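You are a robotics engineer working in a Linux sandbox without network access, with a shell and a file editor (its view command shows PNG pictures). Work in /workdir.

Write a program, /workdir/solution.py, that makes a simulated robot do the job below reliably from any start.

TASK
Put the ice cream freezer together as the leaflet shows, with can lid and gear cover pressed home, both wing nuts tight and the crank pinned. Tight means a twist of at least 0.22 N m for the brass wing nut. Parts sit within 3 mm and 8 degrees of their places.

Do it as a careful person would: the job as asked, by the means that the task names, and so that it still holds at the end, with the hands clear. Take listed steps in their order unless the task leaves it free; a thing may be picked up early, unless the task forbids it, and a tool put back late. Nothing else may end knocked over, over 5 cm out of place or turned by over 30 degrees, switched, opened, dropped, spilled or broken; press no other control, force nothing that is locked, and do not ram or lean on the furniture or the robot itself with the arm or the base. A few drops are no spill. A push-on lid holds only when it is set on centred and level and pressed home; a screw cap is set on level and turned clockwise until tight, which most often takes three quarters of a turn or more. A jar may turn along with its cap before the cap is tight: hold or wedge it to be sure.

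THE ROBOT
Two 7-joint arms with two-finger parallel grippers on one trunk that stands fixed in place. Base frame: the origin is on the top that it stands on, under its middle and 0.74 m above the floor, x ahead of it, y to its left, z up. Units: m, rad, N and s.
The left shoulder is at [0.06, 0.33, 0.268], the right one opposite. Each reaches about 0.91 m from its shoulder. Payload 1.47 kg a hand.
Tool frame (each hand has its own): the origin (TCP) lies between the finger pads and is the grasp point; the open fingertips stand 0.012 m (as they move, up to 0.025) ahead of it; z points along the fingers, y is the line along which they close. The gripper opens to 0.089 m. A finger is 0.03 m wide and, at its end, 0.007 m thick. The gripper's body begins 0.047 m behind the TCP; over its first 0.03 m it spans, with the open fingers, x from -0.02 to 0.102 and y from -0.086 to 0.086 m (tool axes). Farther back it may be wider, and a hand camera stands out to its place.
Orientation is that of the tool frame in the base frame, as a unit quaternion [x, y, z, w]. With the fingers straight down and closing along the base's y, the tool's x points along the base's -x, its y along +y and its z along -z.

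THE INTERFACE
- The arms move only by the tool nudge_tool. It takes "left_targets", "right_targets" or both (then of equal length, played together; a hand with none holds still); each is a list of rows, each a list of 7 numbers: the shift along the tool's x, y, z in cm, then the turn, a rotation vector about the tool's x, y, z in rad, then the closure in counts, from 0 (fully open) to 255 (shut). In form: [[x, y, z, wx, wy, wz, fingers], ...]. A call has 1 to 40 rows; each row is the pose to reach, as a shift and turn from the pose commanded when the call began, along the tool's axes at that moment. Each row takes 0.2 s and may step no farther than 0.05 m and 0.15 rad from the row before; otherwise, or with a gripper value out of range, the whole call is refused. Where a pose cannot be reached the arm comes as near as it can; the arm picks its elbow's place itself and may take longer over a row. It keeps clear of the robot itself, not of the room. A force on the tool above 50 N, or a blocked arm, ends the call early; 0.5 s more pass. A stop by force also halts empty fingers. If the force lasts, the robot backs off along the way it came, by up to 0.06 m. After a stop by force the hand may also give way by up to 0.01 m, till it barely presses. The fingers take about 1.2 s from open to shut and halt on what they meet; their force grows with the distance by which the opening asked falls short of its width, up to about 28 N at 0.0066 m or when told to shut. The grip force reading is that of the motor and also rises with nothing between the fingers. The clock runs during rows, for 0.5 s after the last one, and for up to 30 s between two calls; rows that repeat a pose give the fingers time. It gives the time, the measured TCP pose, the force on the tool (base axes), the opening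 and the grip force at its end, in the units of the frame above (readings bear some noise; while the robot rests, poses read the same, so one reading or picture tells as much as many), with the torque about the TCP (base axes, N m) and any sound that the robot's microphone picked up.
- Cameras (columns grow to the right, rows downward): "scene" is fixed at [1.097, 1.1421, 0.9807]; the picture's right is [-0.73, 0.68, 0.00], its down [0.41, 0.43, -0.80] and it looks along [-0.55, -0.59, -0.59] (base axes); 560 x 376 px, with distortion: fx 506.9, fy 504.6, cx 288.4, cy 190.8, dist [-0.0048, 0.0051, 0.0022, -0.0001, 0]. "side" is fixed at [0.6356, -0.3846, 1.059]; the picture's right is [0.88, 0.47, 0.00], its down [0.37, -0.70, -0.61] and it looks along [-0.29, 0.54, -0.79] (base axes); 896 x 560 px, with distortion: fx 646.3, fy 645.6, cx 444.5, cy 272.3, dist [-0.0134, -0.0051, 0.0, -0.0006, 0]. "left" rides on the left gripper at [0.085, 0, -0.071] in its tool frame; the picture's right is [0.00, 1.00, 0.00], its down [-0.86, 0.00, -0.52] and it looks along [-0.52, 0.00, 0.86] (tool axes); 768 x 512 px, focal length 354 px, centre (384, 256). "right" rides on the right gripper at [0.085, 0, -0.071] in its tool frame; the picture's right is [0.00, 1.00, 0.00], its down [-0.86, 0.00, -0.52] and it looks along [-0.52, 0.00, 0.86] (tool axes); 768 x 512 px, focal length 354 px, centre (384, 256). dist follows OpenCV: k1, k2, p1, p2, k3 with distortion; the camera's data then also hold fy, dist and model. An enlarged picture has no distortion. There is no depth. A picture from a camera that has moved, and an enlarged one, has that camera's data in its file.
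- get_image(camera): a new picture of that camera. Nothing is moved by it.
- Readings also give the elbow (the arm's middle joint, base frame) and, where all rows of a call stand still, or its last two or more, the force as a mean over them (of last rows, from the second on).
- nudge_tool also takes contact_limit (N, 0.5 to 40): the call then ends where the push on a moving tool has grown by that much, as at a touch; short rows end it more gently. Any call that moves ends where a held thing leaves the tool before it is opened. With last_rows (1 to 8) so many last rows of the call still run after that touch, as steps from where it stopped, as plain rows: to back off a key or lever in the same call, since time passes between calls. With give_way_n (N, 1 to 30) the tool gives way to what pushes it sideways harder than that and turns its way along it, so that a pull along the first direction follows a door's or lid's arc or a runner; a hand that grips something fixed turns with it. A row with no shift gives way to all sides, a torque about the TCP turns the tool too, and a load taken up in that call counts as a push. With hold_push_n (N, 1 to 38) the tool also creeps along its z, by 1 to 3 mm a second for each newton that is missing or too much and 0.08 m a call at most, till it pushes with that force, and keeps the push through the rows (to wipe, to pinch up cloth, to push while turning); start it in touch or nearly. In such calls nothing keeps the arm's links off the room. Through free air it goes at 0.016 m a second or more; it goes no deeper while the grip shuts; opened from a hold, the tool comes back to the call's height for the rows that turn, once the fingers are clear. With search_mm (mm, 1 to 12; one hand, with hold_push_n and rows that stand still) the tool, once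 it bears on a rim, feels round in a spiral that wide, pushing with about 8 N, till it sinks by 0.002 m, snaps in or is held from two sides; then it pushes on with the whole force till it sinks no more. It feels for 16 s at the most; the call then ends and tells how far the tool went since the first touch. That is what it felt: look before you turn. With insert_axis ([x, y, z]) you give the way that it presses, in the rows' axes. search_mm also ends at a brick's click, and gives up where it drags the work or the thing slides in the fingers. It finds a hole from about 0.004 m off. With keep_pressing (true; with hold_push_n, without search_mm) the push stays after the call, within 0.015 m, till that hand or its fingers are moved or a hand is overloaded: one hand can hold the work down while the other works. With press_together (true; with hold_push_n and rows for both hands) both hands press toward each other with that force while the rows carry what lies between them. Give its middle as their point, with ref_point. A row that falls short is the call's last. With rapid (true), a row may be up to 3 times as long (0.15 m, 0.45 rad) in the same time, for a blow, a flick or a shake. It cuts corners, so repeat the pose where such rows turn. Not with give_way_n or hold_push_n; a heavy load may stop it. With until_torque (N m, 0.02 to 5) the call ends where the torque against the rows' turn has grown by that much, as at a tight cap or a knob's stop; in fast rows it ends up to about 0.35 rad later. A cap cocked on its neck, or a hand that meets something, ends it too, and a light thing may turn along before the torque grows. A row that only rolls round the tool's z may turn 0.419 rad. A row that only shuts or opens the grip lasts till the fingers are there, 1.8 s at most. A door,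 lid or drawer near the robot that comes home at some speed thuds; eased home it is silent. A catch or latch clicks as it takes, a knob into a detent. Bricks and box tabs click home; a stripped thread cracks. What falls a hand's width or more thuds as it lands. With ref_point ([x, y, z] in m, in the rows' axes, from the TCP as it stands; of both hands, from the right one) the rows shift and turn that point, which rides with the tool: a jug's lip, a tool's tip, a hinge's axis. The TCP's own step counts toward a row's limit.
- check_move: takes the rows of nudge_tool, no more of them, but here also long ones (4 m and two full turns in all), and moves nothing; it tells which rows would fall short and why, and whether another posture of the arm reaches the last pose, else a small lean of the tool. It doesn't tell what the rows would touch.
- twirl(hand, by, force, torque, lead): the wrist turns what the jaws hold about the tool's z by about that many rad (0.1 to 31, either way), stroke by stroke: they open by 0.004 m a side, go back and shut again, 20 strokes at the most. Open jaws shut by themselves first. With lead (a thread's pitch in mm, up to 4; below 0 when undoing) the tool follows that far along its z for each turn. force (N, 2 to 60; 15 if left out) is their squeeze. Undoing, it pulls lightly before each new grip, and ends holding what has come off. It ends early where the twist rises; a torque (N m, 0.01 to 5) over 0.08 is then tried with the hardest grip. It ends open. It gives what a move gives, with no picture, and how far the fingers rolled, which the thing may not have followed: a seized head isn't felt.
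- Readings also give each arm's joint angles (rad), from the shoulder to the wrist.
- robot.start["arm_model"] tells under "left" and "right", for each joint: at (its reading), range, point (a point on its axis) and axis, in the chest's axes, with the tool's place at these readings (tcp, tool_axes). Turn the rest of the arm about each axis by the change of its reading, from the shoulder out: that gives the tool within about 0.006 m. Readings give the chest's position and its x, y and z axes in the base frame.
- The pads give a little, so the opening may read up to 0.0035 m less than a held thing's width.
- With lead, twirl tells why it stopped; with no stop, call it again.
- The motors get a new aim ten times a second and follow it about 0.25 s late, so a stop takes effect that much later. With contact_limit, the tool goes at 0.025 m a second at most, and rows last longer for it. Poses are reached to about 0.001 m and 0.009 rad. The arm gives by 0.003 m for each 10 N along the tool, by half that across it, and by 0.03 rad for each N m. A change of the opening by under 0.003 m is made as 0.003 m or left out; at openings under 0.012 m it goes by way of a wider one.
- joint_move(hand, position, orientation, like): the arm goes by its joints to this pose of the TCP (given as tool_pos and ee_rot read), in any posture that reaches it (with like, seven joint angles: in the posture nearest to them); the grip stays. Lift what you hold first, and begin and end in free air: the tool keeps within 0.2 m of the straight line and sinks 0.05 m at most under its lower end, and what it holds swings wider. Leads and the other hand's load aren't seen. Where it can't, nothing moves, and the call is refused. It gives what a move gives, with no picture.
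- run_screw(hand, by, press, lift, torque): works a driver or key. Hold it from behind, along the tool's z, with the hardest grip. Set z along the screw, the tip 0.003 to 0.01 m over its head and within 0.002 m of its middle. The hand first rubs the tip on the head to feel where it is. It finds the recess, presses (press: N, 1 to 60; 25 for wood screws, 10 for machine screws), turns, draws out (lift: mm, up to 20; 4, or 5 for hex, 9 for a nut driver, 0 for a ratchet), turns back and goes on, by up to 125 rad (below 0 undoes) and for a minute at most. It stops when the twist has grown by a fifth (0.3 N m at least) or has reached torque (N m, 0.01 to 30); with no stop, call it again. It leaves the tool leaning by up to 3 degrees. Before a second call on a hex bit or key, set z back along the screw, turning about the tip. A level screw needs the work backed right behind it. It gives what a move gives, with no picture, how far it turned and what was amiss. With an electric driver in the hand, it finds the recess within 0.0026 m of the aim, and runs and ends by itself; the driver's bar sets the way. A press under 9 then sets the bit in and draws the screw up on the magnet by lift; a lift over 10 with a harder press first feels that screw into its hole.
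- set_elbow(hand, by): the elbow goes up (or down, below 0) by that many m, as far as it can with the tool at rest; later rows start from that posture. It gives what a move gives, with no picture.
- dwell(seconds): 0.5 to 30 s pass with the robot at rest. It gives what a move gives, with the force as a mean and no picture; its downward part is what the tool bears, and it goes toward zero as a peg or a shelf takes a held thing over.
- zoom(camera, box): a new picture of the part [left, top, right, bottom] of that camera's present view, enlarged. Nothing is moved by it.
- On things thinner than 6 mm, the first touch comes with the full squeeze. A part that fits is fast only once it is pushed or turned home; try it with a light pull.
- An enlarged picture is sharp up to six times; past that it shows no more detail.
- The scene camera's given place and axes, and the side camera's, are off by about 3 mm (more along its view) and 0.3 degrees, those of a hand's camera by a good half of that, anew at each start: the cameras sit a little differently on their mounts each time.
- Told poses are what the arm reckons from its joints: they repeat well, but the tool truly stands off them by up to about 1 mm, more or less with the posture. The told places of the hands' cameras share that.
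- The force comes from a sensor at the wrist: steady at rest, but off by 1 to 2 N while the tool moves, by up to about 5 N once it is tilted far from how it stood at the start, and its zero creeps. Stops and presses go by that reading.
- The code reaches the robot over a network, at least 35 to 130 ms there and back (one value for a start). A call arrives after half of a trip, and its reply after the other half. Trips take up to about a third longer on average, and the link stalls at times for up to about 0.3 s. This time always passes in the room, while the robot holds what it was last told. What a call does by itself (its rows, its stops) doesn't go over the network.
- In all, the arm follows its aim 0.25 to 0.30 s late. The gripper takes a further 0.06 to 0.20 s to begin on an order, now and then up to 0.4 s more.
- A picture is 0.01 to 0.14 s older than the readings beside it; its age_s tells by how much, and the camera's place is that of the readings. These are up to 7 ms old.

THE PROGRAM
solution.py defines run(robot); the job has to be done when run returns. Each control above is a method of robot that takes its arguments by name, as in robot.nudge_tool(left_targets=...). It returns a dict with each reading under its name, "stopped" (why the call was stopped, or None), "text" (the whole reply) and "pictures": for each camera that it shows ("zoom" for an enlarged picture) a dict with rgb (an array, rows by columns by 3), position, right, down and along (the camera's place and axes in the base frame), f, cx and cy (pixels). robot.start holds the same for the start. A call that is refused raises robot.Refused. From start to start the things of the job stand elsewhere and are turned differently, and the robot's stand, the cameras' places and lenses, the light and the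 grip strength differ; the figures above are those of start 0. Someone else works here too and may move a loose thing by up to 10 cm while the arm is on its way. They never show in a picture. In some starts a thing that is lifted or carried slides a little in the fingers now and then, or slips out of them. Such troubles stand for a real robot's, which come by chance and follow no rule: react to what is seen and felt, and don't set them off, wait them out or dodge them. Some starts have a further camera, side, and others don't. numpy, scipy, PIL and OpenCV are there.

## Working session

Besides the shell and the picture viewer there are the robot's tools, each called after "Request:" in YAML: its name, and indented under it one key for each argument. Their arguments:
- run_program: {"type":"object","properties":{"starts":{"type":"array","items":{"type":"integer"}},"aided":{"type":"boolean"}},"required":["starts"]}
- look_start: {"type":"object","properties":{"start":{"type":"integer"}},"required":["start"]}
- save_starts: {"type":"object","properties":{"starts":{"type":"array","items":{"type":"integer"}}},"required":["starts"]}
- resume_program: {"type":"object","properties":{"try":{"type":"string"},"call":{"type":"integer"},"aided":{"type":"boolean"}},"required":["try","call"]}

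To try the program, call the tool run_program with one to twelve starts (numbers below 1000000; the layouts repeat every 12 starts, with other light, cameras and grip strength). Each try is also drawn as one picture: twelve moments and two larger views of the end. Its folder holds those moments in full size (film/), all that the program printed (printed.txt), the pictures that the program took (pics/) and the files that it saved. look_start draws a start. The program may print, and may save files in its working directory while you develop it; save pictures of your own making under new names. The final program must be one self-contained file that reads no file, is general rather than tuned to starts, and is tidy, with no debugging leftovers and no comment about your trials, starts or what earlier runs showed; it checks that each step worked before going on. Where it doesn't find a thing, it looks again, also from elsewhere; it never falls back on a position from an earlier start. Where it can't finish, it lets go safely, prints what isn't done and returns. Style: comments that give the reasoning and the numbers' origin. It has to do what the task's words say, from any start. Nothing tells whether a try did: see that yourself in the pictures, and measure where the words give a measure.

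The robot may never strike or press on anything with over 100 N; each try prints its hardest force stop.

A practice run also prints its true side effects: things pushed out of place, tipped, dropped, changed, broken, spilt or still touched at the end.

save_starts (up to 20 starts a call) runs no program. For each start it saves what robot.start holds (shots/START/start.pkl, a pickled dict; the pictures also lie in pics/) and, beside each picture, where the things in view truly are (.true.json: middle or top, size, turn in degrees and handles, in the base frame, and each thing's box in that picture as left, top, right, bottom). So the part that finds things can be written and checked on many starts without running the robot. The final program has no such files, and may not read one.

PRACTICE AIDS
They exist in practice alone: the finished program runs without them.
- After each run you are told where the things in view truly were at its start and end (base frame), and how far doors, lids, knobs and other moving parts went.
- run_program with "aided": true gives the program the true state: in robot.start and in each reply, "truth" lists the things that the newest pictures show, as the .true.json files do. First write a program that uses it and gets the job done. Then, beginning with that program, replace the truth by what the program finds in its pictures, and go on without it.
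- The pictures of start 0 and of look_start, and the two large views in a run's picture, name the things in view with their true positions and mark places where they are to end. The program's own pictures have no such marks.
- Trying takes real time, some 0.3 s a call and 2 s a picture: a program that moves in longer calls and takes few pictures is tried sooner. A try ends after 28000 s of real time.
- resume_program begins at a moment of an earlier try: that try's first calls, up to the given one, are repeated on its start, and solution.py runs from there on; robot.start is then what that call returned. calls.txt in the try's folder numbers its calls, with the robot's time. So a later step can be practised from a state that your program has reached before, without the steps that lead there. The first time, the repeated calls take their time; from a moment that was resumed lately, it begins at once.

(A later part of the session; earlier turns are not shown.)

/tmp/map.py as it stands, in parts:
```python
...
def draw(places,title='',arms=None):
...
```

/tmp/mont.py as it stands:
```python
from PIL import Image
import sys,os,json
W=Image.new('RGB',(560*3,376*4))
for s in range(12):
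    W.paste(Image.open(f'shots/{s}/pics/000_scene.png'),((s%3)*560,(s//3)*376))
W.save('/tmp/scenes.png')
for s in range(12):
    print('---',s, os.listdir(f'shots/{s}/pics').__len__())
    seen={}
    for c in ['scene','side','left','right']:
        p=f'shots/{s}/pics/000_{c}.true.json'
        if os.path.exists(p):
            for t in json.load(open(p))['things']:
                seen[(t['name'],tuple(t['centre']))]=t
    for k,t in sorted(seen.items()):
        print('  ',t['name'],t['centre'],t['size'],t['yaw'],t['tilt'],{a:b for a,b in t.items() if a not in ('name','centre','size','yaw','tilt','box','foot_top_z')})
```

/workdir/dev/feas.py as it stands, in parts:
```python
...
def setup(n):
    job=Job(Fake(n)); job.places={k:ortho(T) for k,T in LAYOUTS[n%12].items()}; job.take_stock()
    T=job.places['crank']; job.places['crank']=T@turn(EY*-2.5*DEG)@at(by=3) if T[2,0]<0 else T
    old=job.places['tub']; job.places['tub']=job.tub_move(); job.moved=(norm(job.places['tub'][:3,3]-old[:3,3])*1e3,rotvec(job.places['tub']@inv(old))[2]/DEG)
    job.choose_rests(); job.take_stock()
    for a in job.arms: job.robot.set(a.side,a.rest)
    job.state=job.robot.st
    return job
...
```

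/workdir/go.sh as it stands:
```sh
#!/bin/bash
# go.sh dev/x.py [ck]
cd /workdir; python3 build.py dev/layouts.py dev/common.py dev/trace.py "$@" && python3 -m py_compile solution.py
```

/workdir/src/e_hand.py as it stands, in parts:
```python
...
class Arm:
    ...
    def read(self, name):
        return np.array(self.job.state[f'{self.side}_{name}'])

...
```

```bash
cd /workdir; cat src/i_work.py src/j_fit.py; cat dev/trace.py dev/feas.py dev/x1.py dev/x4.py dev/off.py dev/fake.py dev/common.py
```

```text
    # -- measuring ---------------------------------------------------------

    def measure(self, arm, name, views, spread, **options):
        """Fit a thing's shape to views (each with the tool's pose); returns its pose and the fit's quality."""
        guess = arm.pose @ arm.hold if name == arm.held else self.places[name]
        return fit(SHAPES[name], guess, [view.among(arm.things(tool, name)) for view, tool in views], spread, **options)

    def snap(self, arm, points, rim=.006):
        """A view for measuring, with the tool's pose. After a move the arm settles by another half mm."""
        if self.last in ('joint_move', 'nudge_tool'):
            self.call('dwell', seconds=.5)
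        return arm.picture(points, rim), arm.pose

    def locate(self, arm, name):
        """Measure a standing thing from where the hand is."""
        view = self.snap(arm, apply(self.places[name], SHAPES[name].faces.reshape(-1, 3)), .012)
        spin = 1e-4 if PARTS[name].twins is ROUND else .06
        T, quality = self.measure(arm, name, [view], (.003, .003, .0007, .01, .01, spin))
        if quality[0] < .3:
            raise Lost(name)
        self.places[name] = T

    def inspect(self, arm):
        """Measure how the held part sits between the fingers; returns whether it could be made out."""
        name, tool = arm.held, arm.pose
        view = arm.picture(apply(tool @ arm.hold, SHAPES[name].faces.reshape(-1, 3))).among(arm.things(tool, name))
        pads, rated = .01 * EZ, []
        # Most often it has hardly stirred; a slide or a swing has to earn belief by a better fit.
        for swung, slide, swing, doubt in [(0, .0006, .015, 0), (0, .003, .08, .03)] + [
                (swung, .004, .08, .15) for swung in (.18, -.18, .36, -.36, .54, -.54)]:
            if swung and max(rated)[0] > .45:
                break
            guess = displaced(arm.hold, np.r_[0, 0, 0, swung * EY], pads)
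            T, quality = fit(SHAPES[name], tool @ guess, [view], (slide, .0005, slide, .02, swing, .02),
                             axes=tool[:3, :3], pivot=apply(inv(guess), pads))
            rated.append((quality[0] - doubt, len(rated), T))
        if max(rated)[0] > .25:
            arm.hold = inv(tool) @ max(rated)[2]
        return max(rated)[0] > .25

    def vantages(self, arm, name, marks):
        """Two poses near the tool's from which the camera sees the marks well, and from different sides."""
        start, room = arm.aim, arm.room()
        points = np.concatenate(marks)
        options = []
        for shift in np.mgrid[-2:3, -2:3, 0:2].reshape(3, -1).T * .04:
            tool = move(*shift) @ start
            view = arm.view(tool)
            seen = view.sees(points, arm.things(tool, None))
            rays = points - view.eye
            options.append((np.mean(seen * np.minimum(.13 / norm(rays), 1)) - .3 * norm(shift), unit(rays), tool))
        chosen = []
        for _ in range(2):
            def merit(option):
                apart = norm(np.cross(option[1], chosen[0][1])).mean() if chosen else 1
                return option[0] * min(apart, .5)
            for option in sorted(options, key=merit, reverse=True)[:25]:
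                way = [chosen[0][2] if chosen else start, option[2], start]
                if (room.hand_gap(line(way, .015, 1)).min() > min(.008, room.hand_gap([start])[0] - .002)
                        and room.postures([start] + way, arm.joints, arm.joints)):
                    chosen.append(option)
                    break
            if not chosen:
                return [start]
        return [option[2] for option in chosen]

    def sight(self, arm, name, marks, more=()):
        """Measure a standing thing round its marks with this arm, so that the arm's own errors cancel."""
        start, T = arm.aim, self.places[name]
        groups = [apply(T, mark) for mark in marks]
        views = []
        for tool in self.vantages(arm, name, groups + list(more)):
            arm.glide(tool)
            views += [self.snap(arm, group) for group in groups + list(more)
                      if arm.view(tool).sees(group, arm.things(tool, None)).mean() > .2]
        arm.glide(start)
        spin = 1e-4 if PARTS[name].twins is ROUND else .02
        self.places[name], quality = self.measure(arm, name, views, (.002, .002, .001, .003, .003, spin),
                                                  pivot=np.concatenate(marks).mean(0))
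        return views

    # -- handling ----------------------------------------------------------

    def park(self, arm):
        if np.abs(arm.joints - arm.rest).max() > .15:
            arm.travel(arm.rest)

    def fetch(self, name, visit):
        """Take a thing as the visit plans it, after two looks on the way down; returns the tool's pose."""
        arm, grip = visit.arm, visit.grip
        relative = inv(self.places[name]) @ visit.tool
        arm.jaws(grip.width + grip.spare)
        arm.travel(visit.posture)
        self.locate(arm, name)
        arm.glide(self.places[name] @ relative @ move(z=-.035))
        self.locate(arm, name)
        tool = self.places[name] @ relative
        if arm.glide(tool, step=.004, contact_limit=6)['stopped']:
            arm.glide(arm.aim @ move(z=-.05))
            raise Trouble(f'the fingers meet something beside the {name}')
        arm.jaws(0)
        if not -.0045 < arm.width - grip.width < .003:
            arm.jaws(grip.width + grip.spare)
            arm.glide(arm.aim @ move(z=-.05))
            raise Trouble(f'the fingers miss the {name}')
        arm.held, arm.hold, arm.grip = name, inv(arm.pose) @ self.places[name], grip

    def lift(self, arm):
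        arm.glide(move(z=.04) @ arm.aim, step=.01)
        self.inspect(arm)

    def release(self, arm, spare):
        """Open the fingers by spare and draw them back."""
        self.places[arm.held], arm.held = arm.pose @ arm.hold, None
        arm.jaws(arm.grip.width + spare)
        arm.glide(arm.aim @ move(z=-.02), step=.005)
        arm.glide(arm.aim @ move(z=.02 - BACK))

    def as_held(self, arm):
        return Grip(inv(arm.hold), arm.grip.width, arm.grip.spare, arm.grip.final, 0)

    def lay(self, arm, stop):
        """Set the held part down on the table at the pose stop."""
        name = arm.held
        visit = Planner(self, name).lay(arm, self.as_held(arm), stop)
        if visit is None:
            raise Trouble(f'the {name} cannot be set down as it is held')
        stop = visit.tool @ arm.hold
        arm.travel(visit.posture)
        self.inspect(arm)
        tool = stop @ inv(arm.hold)
        arm.glide(move(z=.006) @ tool, step=.015)
        arm.glide(move(z=-.003) @ tool, step=.001, contact_limit=3, )
        self.release(arm, arm.grip.spare)
        self.places[name] = stop

    def bring(self, name):
        """Get the part into a hand in a grip in which it can be fitted; returns that arm."""
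        for _ in range(6):
            if name not in self.places:
                self.find(name)
            _, take, stop = Planner(self, name).plan()
            self.park(take.arm.other)
            try:
                self.fetch(name, take)
            except Lost:
                take.arm.glide(take.arm.aim @ move(z=-.04))
                self.find(name)
                continue
            self.lift(take.arm)
            if stop is None:
                return take.arm
            self.lay(take.arm, stop)
        raise Trouble(f'the {name} does not come to lie as it is needed')

    # -- fitting -----------------------------------------------------------

    def line_up(self, arm):
        """Bring the held part before its seat and measure both.

        Returns the seat, the way out of it and how far the dasher's shaft leans off that way.
        """
        name, part = arm.held, PARTS[arm.held]
        visit = Planner(self, name).seat(arm, self.as_held(arm))
        if visit is None:
            raise Trouble(f'the {name} cannot be fitted as it is held')
        relative = inv(self.places[part.base]) @ visit.tool @ arm.hold
        arm.travel(visit.posture)
        views = self.sight(arm, part.base, part.marks, [apply(self.places['dasher'], SHAFT_END)] if part.threaded else [])
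        base, lean = self.places[part.base], np.zeros(3)
        seat = base @ relative
        if part.threaded:
            self.places['dasher'], _ = self.measure(arm, 'dasher', views, (.0007, .0007, .0005, .012, .012, .02), pivot=0 * EZ)
            lean = (apply(self.places['dasher'], SHAFT_END.mean(0)) - seat[:3, 3]) * (1, 1, 0)
        return seat, base[:3, :3] @ unit(part.way_in), lean

    def insert(self, arm, seat, way, lean):
        """Move the held part into its seat until it touches; returns how far it is short of it."""
        part = PARTS[arm.held]
        entry = part.entry

        def tool(short):
            # Once the shaft is 5 mm in the hole, the part draws it to the middle.
            return move(*way * short + lean * np.interp(entry - short, (.005, .012), (1, 0))) @ seat @ inv(arm.hold)

        arm.glide(tool(entry + .012), spin=.06)
        self.inspect(arm)
        arm.glide(tool(entry + .004), step=.003, spin=.02)
        shorts = [entry + .004]
        while shorts[-1] > -.006:           # slowly wherever it may touch
            shorts.append(shorts[-1] - (.004 if .022 < shorts[-1] < entry - .018 else .0012))
        rows, short = [tool(short) for short in shorts], math.inf
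        for _ in range(10):
            arm.play(rows, contact_limit=5)
            before, short = short, way @ ((arm.pose @ arm.hold)[:3, 3] - seat[:3, 3])
            if short < part.slack or short > before - .0003:
                break
            # A chamfer has pushed the hand aside; going on from there follows it.
            rows = line([arm.aim, move(*-way * (short + .004)) @ arm.aim], .0012, 1)
        return short

    def press(self, arm):
        """Press a lid or cover home: push fits take up to 35 N."""
        reply = arm.play([arm.aim] * 15, hold_push_n=38)
        arm.glide(arm.aim @ move(z=-.001))
        return 'heard' in reply['text']

    def stroke(self, arm, pivot, drift, step):
        """Turn the gripped nut by half a turn, or less if that makes it tight; returns whether it does."""
        start, zero = arm.aim, arm.read('ft_torque')[2]

        def tool(angle):
            return move(*drift * (1 - math.cos(angle)) / 2) @ start @ displaced(np.eye(4), np.r_[0, 0, 0, angle * EZ], pivot)

        angles = np.linspace(0, math.pi, int(math.pi / step) + 2)[1:]
        if not arm.play([tool(angle) for angle in angles], hold_push_n=3, until_torque=.1)['stopped']:
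            return False
        # On its seat the twist grows by some 1.5 N m a rad, so the rest goes in small steps.
        while norm(rotvec(inv(start) @ arm.aim)) < math.pi - .04:
            arm.play([arm.aim @ turn(EZ * .035)] * 3)
            if arm.read('ft_torque')[2] - zero > TIGHT:
                return True
        return False

    def screw(self, arm, seat):
        """Turn the held nut down its stud until it is tight, and let go of it."""
        name, posture, hold = arm.held, arm.joints, arm.hold
        first, drift = arm.pose, np.zeros(3)
        self.places[name], arm.held = arm.pose @ hold, None
        for _ in range(18):                 # it has 8 mm to go, at 0.7 mm a stroke
            before, nut = arm.pose, self.places[name]
            tight = self.stroke(arm, apply(inv(before), nut[:3, 3]), drift, .35 if nut[2, 3] > seat[2, 3] + .0025 else .12)
            pull = arm.force
            self.places[name] = displaced(nut, np.r_[0, 0, -.0007, rotvec(arm.pose @ inv(before))], nut[:3, 3])
            arm.jaws(WINGS_CLEAR)
            # What pulled sideways at this stroke's end is allowed for in the next, at 0.2 mm a newton.
            drift += (pull - arm.force) * (1, 1, 0) * .0002
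            view = self.snap(arm, apply(self.places[name], SHAPES[name].faces.reshape(-1, 3)))
            nut, quality = self.measure(arm, name, [view], (.0005, .0005, .0012, .005, .005, .25))
            if quality[0] < .3:
                raise Lost(name)
            self.places[name] = nut
            if tight:
                return
            tool = move(*nut[:3, 3] - (first @ hold)[:3, 3]) @ first
            arm._swing(arm.joints, arm.chain.solve(tool, posture[None], 8)[0][0])
            arm.jaws(0)
        raise Trouble(f'the {name} does not get tight')

    def mount(self, arm):
        """Fit the held part and let go of it."""
        name, part = arm.held, PARTS[arm.held]
        for _ in range(3):
            seat, way, lean = self.line_up(arm)
            short = self.insert(arm, seat, way, lean)
            if short < part.slack:
                break
            arm.glide(move(*way * (norm(part.way_in) - short)) @ arm.aim, step=.004)
        else:
            raise Trouble(f'the {name} does not go in')
        if name in ('lid', 'cover'):
            self.press(arm)
        if name.startswith('nut'):
            self.screw(arm, seat)
            arm.glide(arm.aim @ move(z=-BACK))
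        else:
            self.release(arm, part.let_go)
        self.locate(arm, name)

    def install(self, name):
        for _ in range(4):
            try:
                self.mount(next((arm for arm in self.arms if arm.held), None) or self.bring(name))
                return
            except Lost as lost:
                print(lost)
                self.find(lost.name)
        raise Trouble(f'the {name} cannot be fitted')
# development only: log of calls and fits, overlays, checkpoints
LOG=open('log.txt','w') if __name__!='offline' else None
class Dev: calls=0; fits=0; job=None; t0=time.time()
def log(*a):
    s=' '.join(f'{x:.4g}' if isinstance(x,float) else str(x) for x in a)
    if LOG: LOG.write(s+'\n'); LOG.flush()
    else: print(s)
def overlay(shape,T,view,guess=None):
    im=np.ascontiguousarray(view.rgb[...,::-1]).copy()
    for P,c in((guess,(255,0,255)),(T,(0,255,0))):
        if P is None: continue
        for u,v in view.project(apply(P,outline(shape,P,view,250)[0])): cv2.circle(im,(int(round(u*16)),int(round(v*16))),14,c,-1,cv2.LINE_AA,4)
    return im
_fit=fit
def fit(shape,guess,views,spread,**k):
    T,q=_fit(shape,guess,views,spread,**k)
    name=next((n for n,s in SHAPES.items() if s is shape),'fingers').split()[0]
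    piv=k.get('pivot'); piv=shape.middle if piv is None else piv; ax=k.get('axes',np.eye(3))
    who=sys._getframe(2 if sys._getframe(1).f_code.co_name=='measure' else 1).f_code.co_name
    if sys._getframe(1).f_code.co_name=='detect': return T,q
    Dev.fits+=1
    log(f'  fit#{Dev.fits} {who} {name} n={len(views)} q={q.round(2)} d=',((apply(T,piv)-apply(guess,piv))@ax*1e3).round(2),'r=',(rotvec(T@inv(guess))@ax/DEG).round(2))
    if LOG and views:
        ims=[overlay(shape,T,v) for v in views]; h=max(i.shape[0] for i in ims); ims=[cv2.resize(i,(768,512)) for i in ims]+[np.zeros((512,768,3),np.uint8)]*(len(ims)%2 if len(ims)>1 else 0)
        cv2.imwrite(f'f{Dev.fits:03d}_{name}.jpg',ims[0] if len(ims)==1 else np.vstack([np.hstack(ims[i:i+2]) for i in range(0,len(ims),2)]))
        pickle.dump(dict(name=name,who=who,guess=guess,T=T,q=q,spread=spread,k=k,views=[pack(v) for v in views]),open(f'f{Dev.fits:03d}.pkl','wb'))
    return T,q
import sys
_call=Job.call
def call(self,name,**a):
    Dev.job=self
    try: r=_call(self,name,**a)
    except self.robot.Refused as e: log('REFUSED',name,e); raise
    Dev.calls+=1
    if name not in('zoom','get_image','check_move','dwell'):
        side=a.get('hand') or('left' if 'left_targets' in a else 'right'); f=sys._getframe(1)
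        while f.f_code.co_name in('play','glide','_swing','_carry','<genexpr>'): f=f.f_back
        extra=[l for l in r['text'].split('\n') if l and not l.startswith(('time_s','left_','right_','chest','hardest','stops so','truth','left joints','right joints'))]
        opts={k:v for k,v in a.items() if k not in('left_targets','right_targets','position','orientation','like','hand')}
        log(f'{Dev.calls} t={r["time_s"]:.1f} {f.f_code.co_name} {side[0]}',(np.array(r[side+'_tool_pos'])*1e3).round(1),'F',np.array(r[side+'_wrist_force']).round(1),'M',np.array(r[side+'_ft_torque']).round(3),f'w={r[side+"_width"]*1e3:.1f}',opts or '',' | '.join(extra)[:330])
        if name=='joint_move' and np.abs(np.array(r[side+'_joint angles'])-a['like']).max()>.1: log('   JOINTS',np.array(r[side+'_joint angles']),'asked',np.array(a['like']))
    return r
Job.call=call
def checkpoint(job,tag):
    if not LOG: return
    st={k:v for k,v in job.robot.start.items()}
    pickle.dump(dict(calls=Dev.calls,start=st,state={k:v for k,v in job.state.items() if k!='pictures'},job={k:v for k,v in job.__dict__.items() if k not in('robot','state','arms','left','right')},
        arms=[{k:(v if k!='grip' or v is None else v.__dict__) for k,v in a.__dict__.items() if k not in('job','other','chain')} for a in job.arms]),open(f'ck_{tag.replace(" ","")}.pkl','wb'))
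    log(f'== checkpoint {tag} call {Dev.calls} wall {time.time()-Dev.t0:.0f}s')
class Proxy:
    def __init__(s,robot,start): s._r=robot; s.start=start
    def __getattr__(s,n): return getattr(s._r,n)
def restore(robot,blob):
    import base64,zlib
    ck=pickle.loads(zlib.decompress(base64.b64decode(blob)))
    for p in ck['start']['pictures'].values(): p['rgb']=np.zeros(p['rgb'],np.uint8)
    job=Job(Proxy(robot,ck['start'])); job.__dict__.update(ck['job']); job.state=robot.start; Dev.calls=ck['calls']
    for a,d in zip(job.arms,ck['arms']):
        a.__dict__.update(d)
        if d.get('grip'): a.grip=Grip(**d['grip'])
    return job
_detect=Job.detect
def detect(self,name,views,*a):
    t=time.time(); r=_detect(self,name,views,*a)
    log('  detect',name,len(views),r,(apply(self.places[name],SHAPES[name].middle)*1e3).round(0) if r else '','%.1fs'%(time.time()-t))
    if LOG and (a or not r): pickle.dump(dict(name=name,views=[pack(v) for v in views],box=a,places=dict(self.places)),open(f'det{Dev.calls}_{name[:5].strip()}.pkl','wb'))
    return r
Job.detect=detect
def peek(arm,tag,*a):
    cv2.imwrite(f'p_{tag}.jpg',arm.picture(*a).rgb[...,::-1])

_insert=Job.insert
def insert(self,arm,seat,way,lean):
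    r=_insert(self,arm,seat,way,lean); log('SHORT',arm.held,r*1e3,'lean',(lean*1e3).round(1)); return r
Job.insert=insert
_install=Job.install
def install(self,name):
    log('#### INSTALL',name); _install(self,name); b=PARTS[name].base
    T=inv(self.places[b])@self.places[name]; log('RESULT',name,'in',b,(T[:3,3]*1e3).round(1),(rotvec(T)/DEG).round(1)); checkpoint(self,'after'+name)
Job.install=install
_plan=Planner.plan
def plan(self):
    t=time.time(); c,take,stop=_plan(self); log('PLAN',self.name,'cost %.1f'%c,take.arm.side,'grip',self.part.grips.index(take.grip),'stop',stop is not None and (stop[:3,3]*1e3).round(),'%.1fs'%(time.time()-t)); return c,take,stop
Planner.plan=plan
def print(*a,**k):
    import builtins; builtins.print(*a,**k)
    if LOG: log('PRINT',*a)
import sys,os
os.chdir('/tmp'); __name__='offline'
exec(open('/workdir/solution.py').read()); exec(open('/workdir/dev/fake.py').read())
def setup(n):
    job=Job(Fake(n)); job.places={k:ortho(T) for k,T in LAYOUTS[n%12].items()}; job.take_stock()
    T=job.places['crank']; job.places['crank']=T@turn(EY*-2.5*DEG)@at(by=3) if T[2,0]<0 else T
    old=job.places['tub']; job.places['tub']=job.tub_move(); job.moved=(norm(job.places['tub'][:3,3]-old[:3,3])*1e3,rotvec(job.places['tub']@inv(old))[2]/DEG)
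    job.choose_rests(); job.take_stock()
    for a in job.arms: job.robot.set(a.side,a.rest)
    job.state=job.robot.st
    return job
def seat_it(job,name): job.places[name]=job.places[PARTS[name].base]@PARTS[name].seats[0]
if sys.argv[0].endswith('feas.py'):
  for n in map(int,sys.argv[1:]):
    job=setup(n); out='%d: tub %.0f %.0f '%(n,*job.moved)
    for name in ORDER:
        t=time.time(); P=Planner(job,name)
        sb=best([(P._once(P.seat,a,g)) for a in job.arms for g in P.part.grips if g.final])
        if sb is None: out+=f'| {name} NO SEAT '
        else:
            try:
                c,take,stop=_plan(P); out+=f'| {name} {take.arm.side[0]}{P.part.grips.index(take.grip)} d{P.depth} {c:.0f} ({take.cost:.0f}/{sb.arm.side[0]}{sb.cost:.0f}) '
            except Trouble: out+=f'| {name} NO TAKE '
        seat_it(job,name)
    print(out,flush=True)
class Stop(Exception): pass
def screw(self,arm,seat):
    checkpoint(self,'nuton'); peek(arm,'nuton'); raise Stop
Job.screw=screw
def run(robot):
    job=Job(robot)
    for arm in job.arms: arm.calibrate()
    job.survey(); checkpoint(job,'survey')
    try:
        for name in ORDER: job.install(name)
    except Stop: pass
def run(robot):
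    job=restore(robot,BLOB)
    todo=TODO
    for name in todo: job.install(name)
import os,sys
os.chdir('/tmp')
__name__='offline'
exec(open('/workdir/solution.py').read()); exec(open('/workdir/dev/fake.py').read())
def offline(path):
    import base64,zlib
    ck=pickle.load(open(path,'rb'))
    for pic in ck['start']['pictures'].values(): pic['rgb']=pic['rgb'].shape
    r=Fake(0); job=restore(r,base64.b64encode(zlib.compress(pickle.dumps(ck)))); job.state=ck['state']; r.st=dict(ck['state']); r.aim={a.side:a.aim for a in job.arms}
    return job
import pickle
class Fake:
    class Refused(Exception): pass
    def __init__(s,n):
        s.start=pickle.load(open(f'/workdir/shots/{n}/start.pkl','rb')); s.st=dict(s.start); s.ch={k:Chain(s.start,k) for k in('left','right')}; s.t=0; s.calls=0
        s.aim={k:s.ch[k].pose(np.array(s.st[k+'_joint angles'])) for k in s.ch}
        for k in s.ch: s.set(k,np.array(s.st[k+'_joint angles']))
        s.start=dict(s.st)
    def set(s,h,q):
        T=s.ch[h].pose(q); s.st=dict(s.st); s.st[h+'_joint angles']=q; s.st[h+'_tool_pos']=T[:3,3]; s.st[h+'_ee_rot']=Rotation.from_matrix(T[:3,:3]).as_quat(); s.st['time_s']=s.t; s.st['stopped']=None; s.calls+=1
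    def joint_move(s,hand,position,orientation,like):
        s.t+=.8+1.1*np.abs(np.array(like)-s.st[hand+'_joint angles']).max(); s.set(hand,np.array(like)); s.aim[hand]=s.ch[hand].pose(np.array(like)); return s.st
    def nudge_tool(s,**k):
        for h in s.ch:
            rows=k.get(h+'_targets')
            if not rows: continue
            q=np.array(s.st[h+'_joint angles'])
            for r in rows:
                T=s.aim[h]@move(*np.array(r[:3])/100)@turn(r[3:6]); Q,ok=s.ch[h].solve(T,q[None],10); q=Q[0]; s.t+=.2
                if not ok[0]: print('FAKE: row not reached',h,q)
            s.aim[h]=T; s.t+=.5; s.set(h,q); s.st[h+'_width']=float(np.interp(rows[-1][6],(0,64,128,169,201,255),(OPEN,.0668,.0439,.03,.0187,0)))
        return s.st
    def get_image(s,camera): s.t+=2; return {'pictures':{camera:s.start['pictures'][camera]}}
    def zoom(s,camera,box): s.t+=2; return {'pictures':{'zoom':s.start['pictures'][camera]}}
def true_places(truth):
    P={}
    for t in truth:
        n=t['name']; c=np.array(t['centre']); Y=turn(EZ*t['yaw']*DEG); base=move(c[0],c[1],0)
        if n=='ice cream tub': P['tub']=base@Y@turn(-EZ*90*DEG)
        elif n=='gear frame': P['frame']=base@Y@turn(-EZ*90*DEG)@move(y=-.053)
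        elif n=='ice cream dasher': P['dasher']=move(*c)@Y@turn(EY*90*DEG)@turn(EZ*45*DEG)@move(z=-.103)
        elif n=='freezer crank': P['crank']=move(*c)@Y@turn(-EZ*90*DEG)@turn(EY*90*DEG)@move(y=-.0297,z=.040)
        elif n=='brass wing nut': P['nut 2' if 'nut 1' in P else 'nut 1']=move(*c)@Y@turn(EX*90*DEG)@move(z=-.012)
        elif n=='leaflet': P['leaflet']=base@Y@turn(-EZ*90*DEG)@move(x=.0965)
        else:
            k={'cream can':'can','cream can lid':'lid','bevel gear':'gear','gear cover':'cover','crank pin':'pin','pin block':'block'}.get(n)
            if k: P[k]=base@Y
    return P
import json, pickle, time, os
np.set_printoptions(precision=3,suppress=True,linewidth=170)
def ortho(T):
    T=np.array(T,float); T[:3,:3]=Rotation.from_matrix(T[:3,:3]).as_matrix(); return T
def layout_of(start):
    t=true_places(start['truth'])
    return min(LAYOUTS,key=lambda s:sum(norm(np.array(LAYOUTS[s][k])[:2,3]-t[k][:2,3]) for k in t if k[:3]!='nut' and k not in('leaflet','block')))
def aid(job,s=None):
    s=layout_of(job.robot.start) if s is None else s
    job.places={k:ortho(T) for k,T in LAYOUTS[s].items()}
    job.take_stock()
    return s
def skey(s): return next((n for n,x in SHAPES.items() if x is s),None) or next(w/1000 for w in range(90) if hand_shape(round(w/1000,3)) is s)
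def pack(v): return dict(png=cv2.imencode('.png',v.rgb)[1],pose=v.pose,f=v.f,centre=v.centre,robot=v.robot,blockers=[(skey(s),P) for s,P in v.blockers])
def unpack(d):
    v=View(dict(rgb=cv2.imdecode(d['png'],1),f=d['f'],cx=d['centre'][0]+.5,cy=d['centre'][1]+.5),d['pose']); v.robot=d['robot']
    v.blockers=[(SHAPES[k] if isinstance(k,str) else hand_shape(round(k,3)),P) for k,P in d['blockers']]; return v
```

```bash
cd /workdir; cat dev/map.py dev/viz.py dev/mont.py; ls runs shots; ls runs/029_start7 | head -50
```

```text
exec(open('/workdir/solution.py').read()); exec(open('/workdir/dev/fake.py').read())
COL={'wood':(40,90,150),'steel':(200,200,200),'green':(40,140,40),'brass':(0,200,230),'red':(30,30,220),'dark':(20,20,20)}
def draw(places,title='',arms=None):
    im=np.full((330,520,3),60,np.uint8)
    def px(p): return np.stack([(p[...,1]+.42)*380,(p[...,0]+.22)*380*-1+330],-1)[...,:].astype(int)*[-1,1]+[520,0]
    for n,T in places.items():
        S=SHAPES[n]; F=apply(T,S.faces)
        for k in np.argsort(F[:,:,2].max(1)): cv2.fillConvexPoly(im,px(F[k]).astype(np.int32),COL[S.colours[k]])
    for y in(.33,-.33): cv2.circle(im,tuple(map(int,px(np.array([.06,y])))),int(.063*380),(255,255,255),1)
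    cv2.circle(im,tuple(map(int,px(np.array([0,0.])))),int(.05*380),(255,100,100),1)
    cv2.putText(im,title,(5,20),0,.7,(255,255,255)); return im
if __name__=='__main__':
    ims=[draw({k:np.array(T) for k,T in LAYOUTS[s].items()},str(s)) for s in range(12)]
    cv2.imwrite('/tmp/m.png',np.vstack([np.hstack(ims[i:i+3]) for i in(0,3,6,9)]))
import numpy as np, json, cv2
from scipy.spatial.transform import Rotation as Rot
np.set_printoptions(precision=4,suppress=True,linewidth=170)
class Cam:
    def __init__(s,name):
        s.j=j=json.load(open(name+'.json')); s.img=cv2.imread(name+'.png'); s.c=np.array(j['position']); s.M=np.array([j['right'],j['down'],j['along']]); s.f=j['f']; s.fy=j.get('fy',s.f); s.cx=j['cx']; s.cy=j['cy']
    def pr(s,P):
        q=(np.asarray(P)-s.c)@s.M.T; return np.stack([s.cx+s.f*q[...,0]/q[...,2],s.cy+s.fy*q[...,1]/q[...,2]],-1)
    def z(s,P): return (np.asarray(P)-s.c)@s.M[2]
    def ray(s,u,v): return np.array([(u-s.cx)/s.f,(v-s.cy)/s.fy,1])@s.M
    def at(s,u,v,z=0):
        r=s.ray(u,v); return s.c+r*(z-s.c[2])/r[2]
    def tool(s,h): st=s.j['state']; return np.array(st[h+'_tool_pos']),Rot.from_quat(st[h+'_ee_rot']).as_matrix()
    def rect(s,o,ex,ey,xr,yr,sc,step=.01,grid=True):
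        xs=np.arange(xr[0],xr[1],1/sc); ys=np.arange(yr[0],yr[1],1/sc)
        P=o+xs[None,:,None]*ex+ys[:,None,None]*ey; uv=(s.pr(P)-.5).astype(np.float32)
        im=cv2.remap(s.img,uv[...,0],uv[...,1],cv2.INTER_CUBIC); ov=im.copy()
        if grid:
            for x in np.arange(np.ceil(xr[0]/step),xr[1]/step):
                u=int(round((x*step-xr[0])*sc)); cv2.line(ov,(u,0),(u,len(ys)),(0,255,255) if x%5 else (255,0,255),1); cv2.putText(im,'%g'%round(x*step*1000),(u+1,12),0,.35,(0,0,255)); cv2.putText(ov,'%g'%round(x*step*1000),(u+1,12),0,.35,(0,0,255))
            for y in np.arange(np.ceil(yr[0]/step),yr[1]/step):
                v=int(round((y*step-yr[0])*sc)); cv2.line(ov,(0,v),(len(xs),v),(0,255,255) if y%5 else (255,0,255),1); cv2.putText(im,'%g'%round(y*step*1000),(1,v-1),0,.35,(0,0,255)); cv2.putText(ov,'%g'%round(y*step*1000),(1,v-1),0,.35,(0,0,255))
        return cv2.addWeighted(im,.7,ov,.3,0)
import sys
from PIL import Image
# usage: mont.py out cols width files...
out,cols,w=sys.argv[1],int(sys.argv[2]),int(sys.argv[3]); fs=sys.argv[4:]
ims=[Image.open(f).convert('RGB') for f in fs]
h=max(int(i.height*w/i.width) for i in ims)
W=Image.new('RGB',(cols*w,((len(ims)+cols-1)//cols)*h))
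for k,i in enumerate(ims): W.paste(i.resize((w,int(i.height*w/i.width)),Image.LANCZOS),((k%cols)*w,(k//cols)*h))
W.save(out)
runs:
002_start6
003_start9
005_start0
006_start0
007_start0
008_start6
009_start10
010_start12
010_start13
010_start14
010_start15
010_start16
010_start17
010_start18
010_start19
010_start20
010_start21
010_start22
010_start23
011_start10
012_start10
013_start10
014_start10
015_start10
016_start10
017_start10
018_start10
019_start10
020_start0
020_start2
020_start4
020_start7
021_start7
022_start7
023_start7
024_start7
025_start7
026_start7
027_start7
028_start7
029_start7

shots:
0
1
10
1001
102
11
12
13
14
15
16
17
18
19
2
20
21
22
23
24
3
30
33
4
45
5
5000
57
6
7
8
9
calls.txt
ck_afterpin.pkl
f001.pkl
f001_pin.jpg
f002.pkl
f002_pin.jpg
f003.pkl
f003_pin.jpg
f004.pkl
f004_pin.jpg
f005.pkl
f005_frame.jpg
f006.pkl
f006_pin.jpg
f007.pkl
f007_pin.jpg
f008.pkl
f008_frame.jpg
f009.pkl
f009_pin.jpg
f010.pkl
f010_pin.jpg
f011.pkl
f011_pin.jpg
film
film.png
log.txt
pics
printed.txt
solution.py
```

View /workdir/start0/pics/000_side.png

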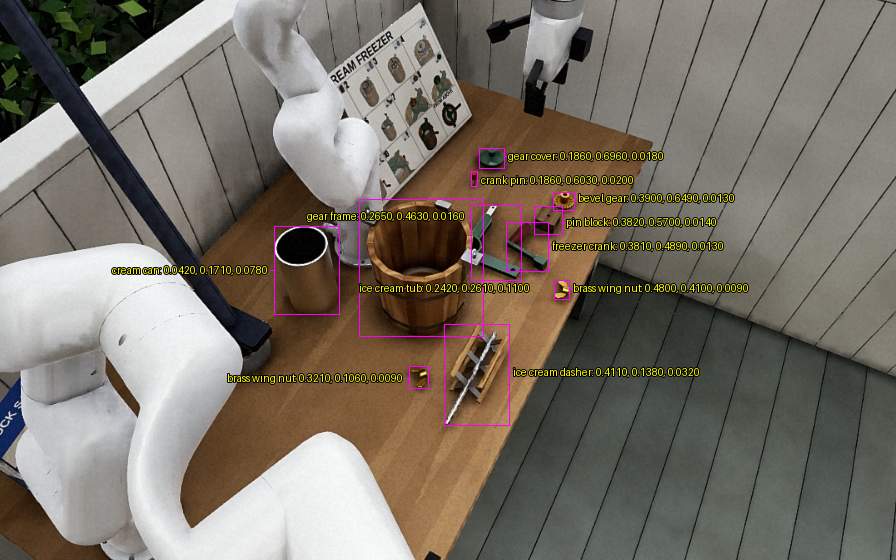

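```bash
cd /workdir; ./go.sh; cat > /tmp/m.py <<'E'
import sys
sys.argv=['x']
exec(open('/workdir/dev/feas.py').read())
src=open('/workdir/dev/map.py').read().split('\n',1)[1].split("if __name__")[0]; exec(src)
ims=[]
for s in range(12):
    job=setup(s); ims.append(draw(job.places,'%d  %.0fmm %.0fdeg'%(s,*job.moved)))
cv2.imwrite('/tmp/m.png',np.vstack([np.hstack(ims[i:i+3]) for i in(0,3,6,9)]))
E
time python3 /tmp/m.py
```

```text
real	0m10.895s
user	0m11.005s
sys	0m0.084s
```

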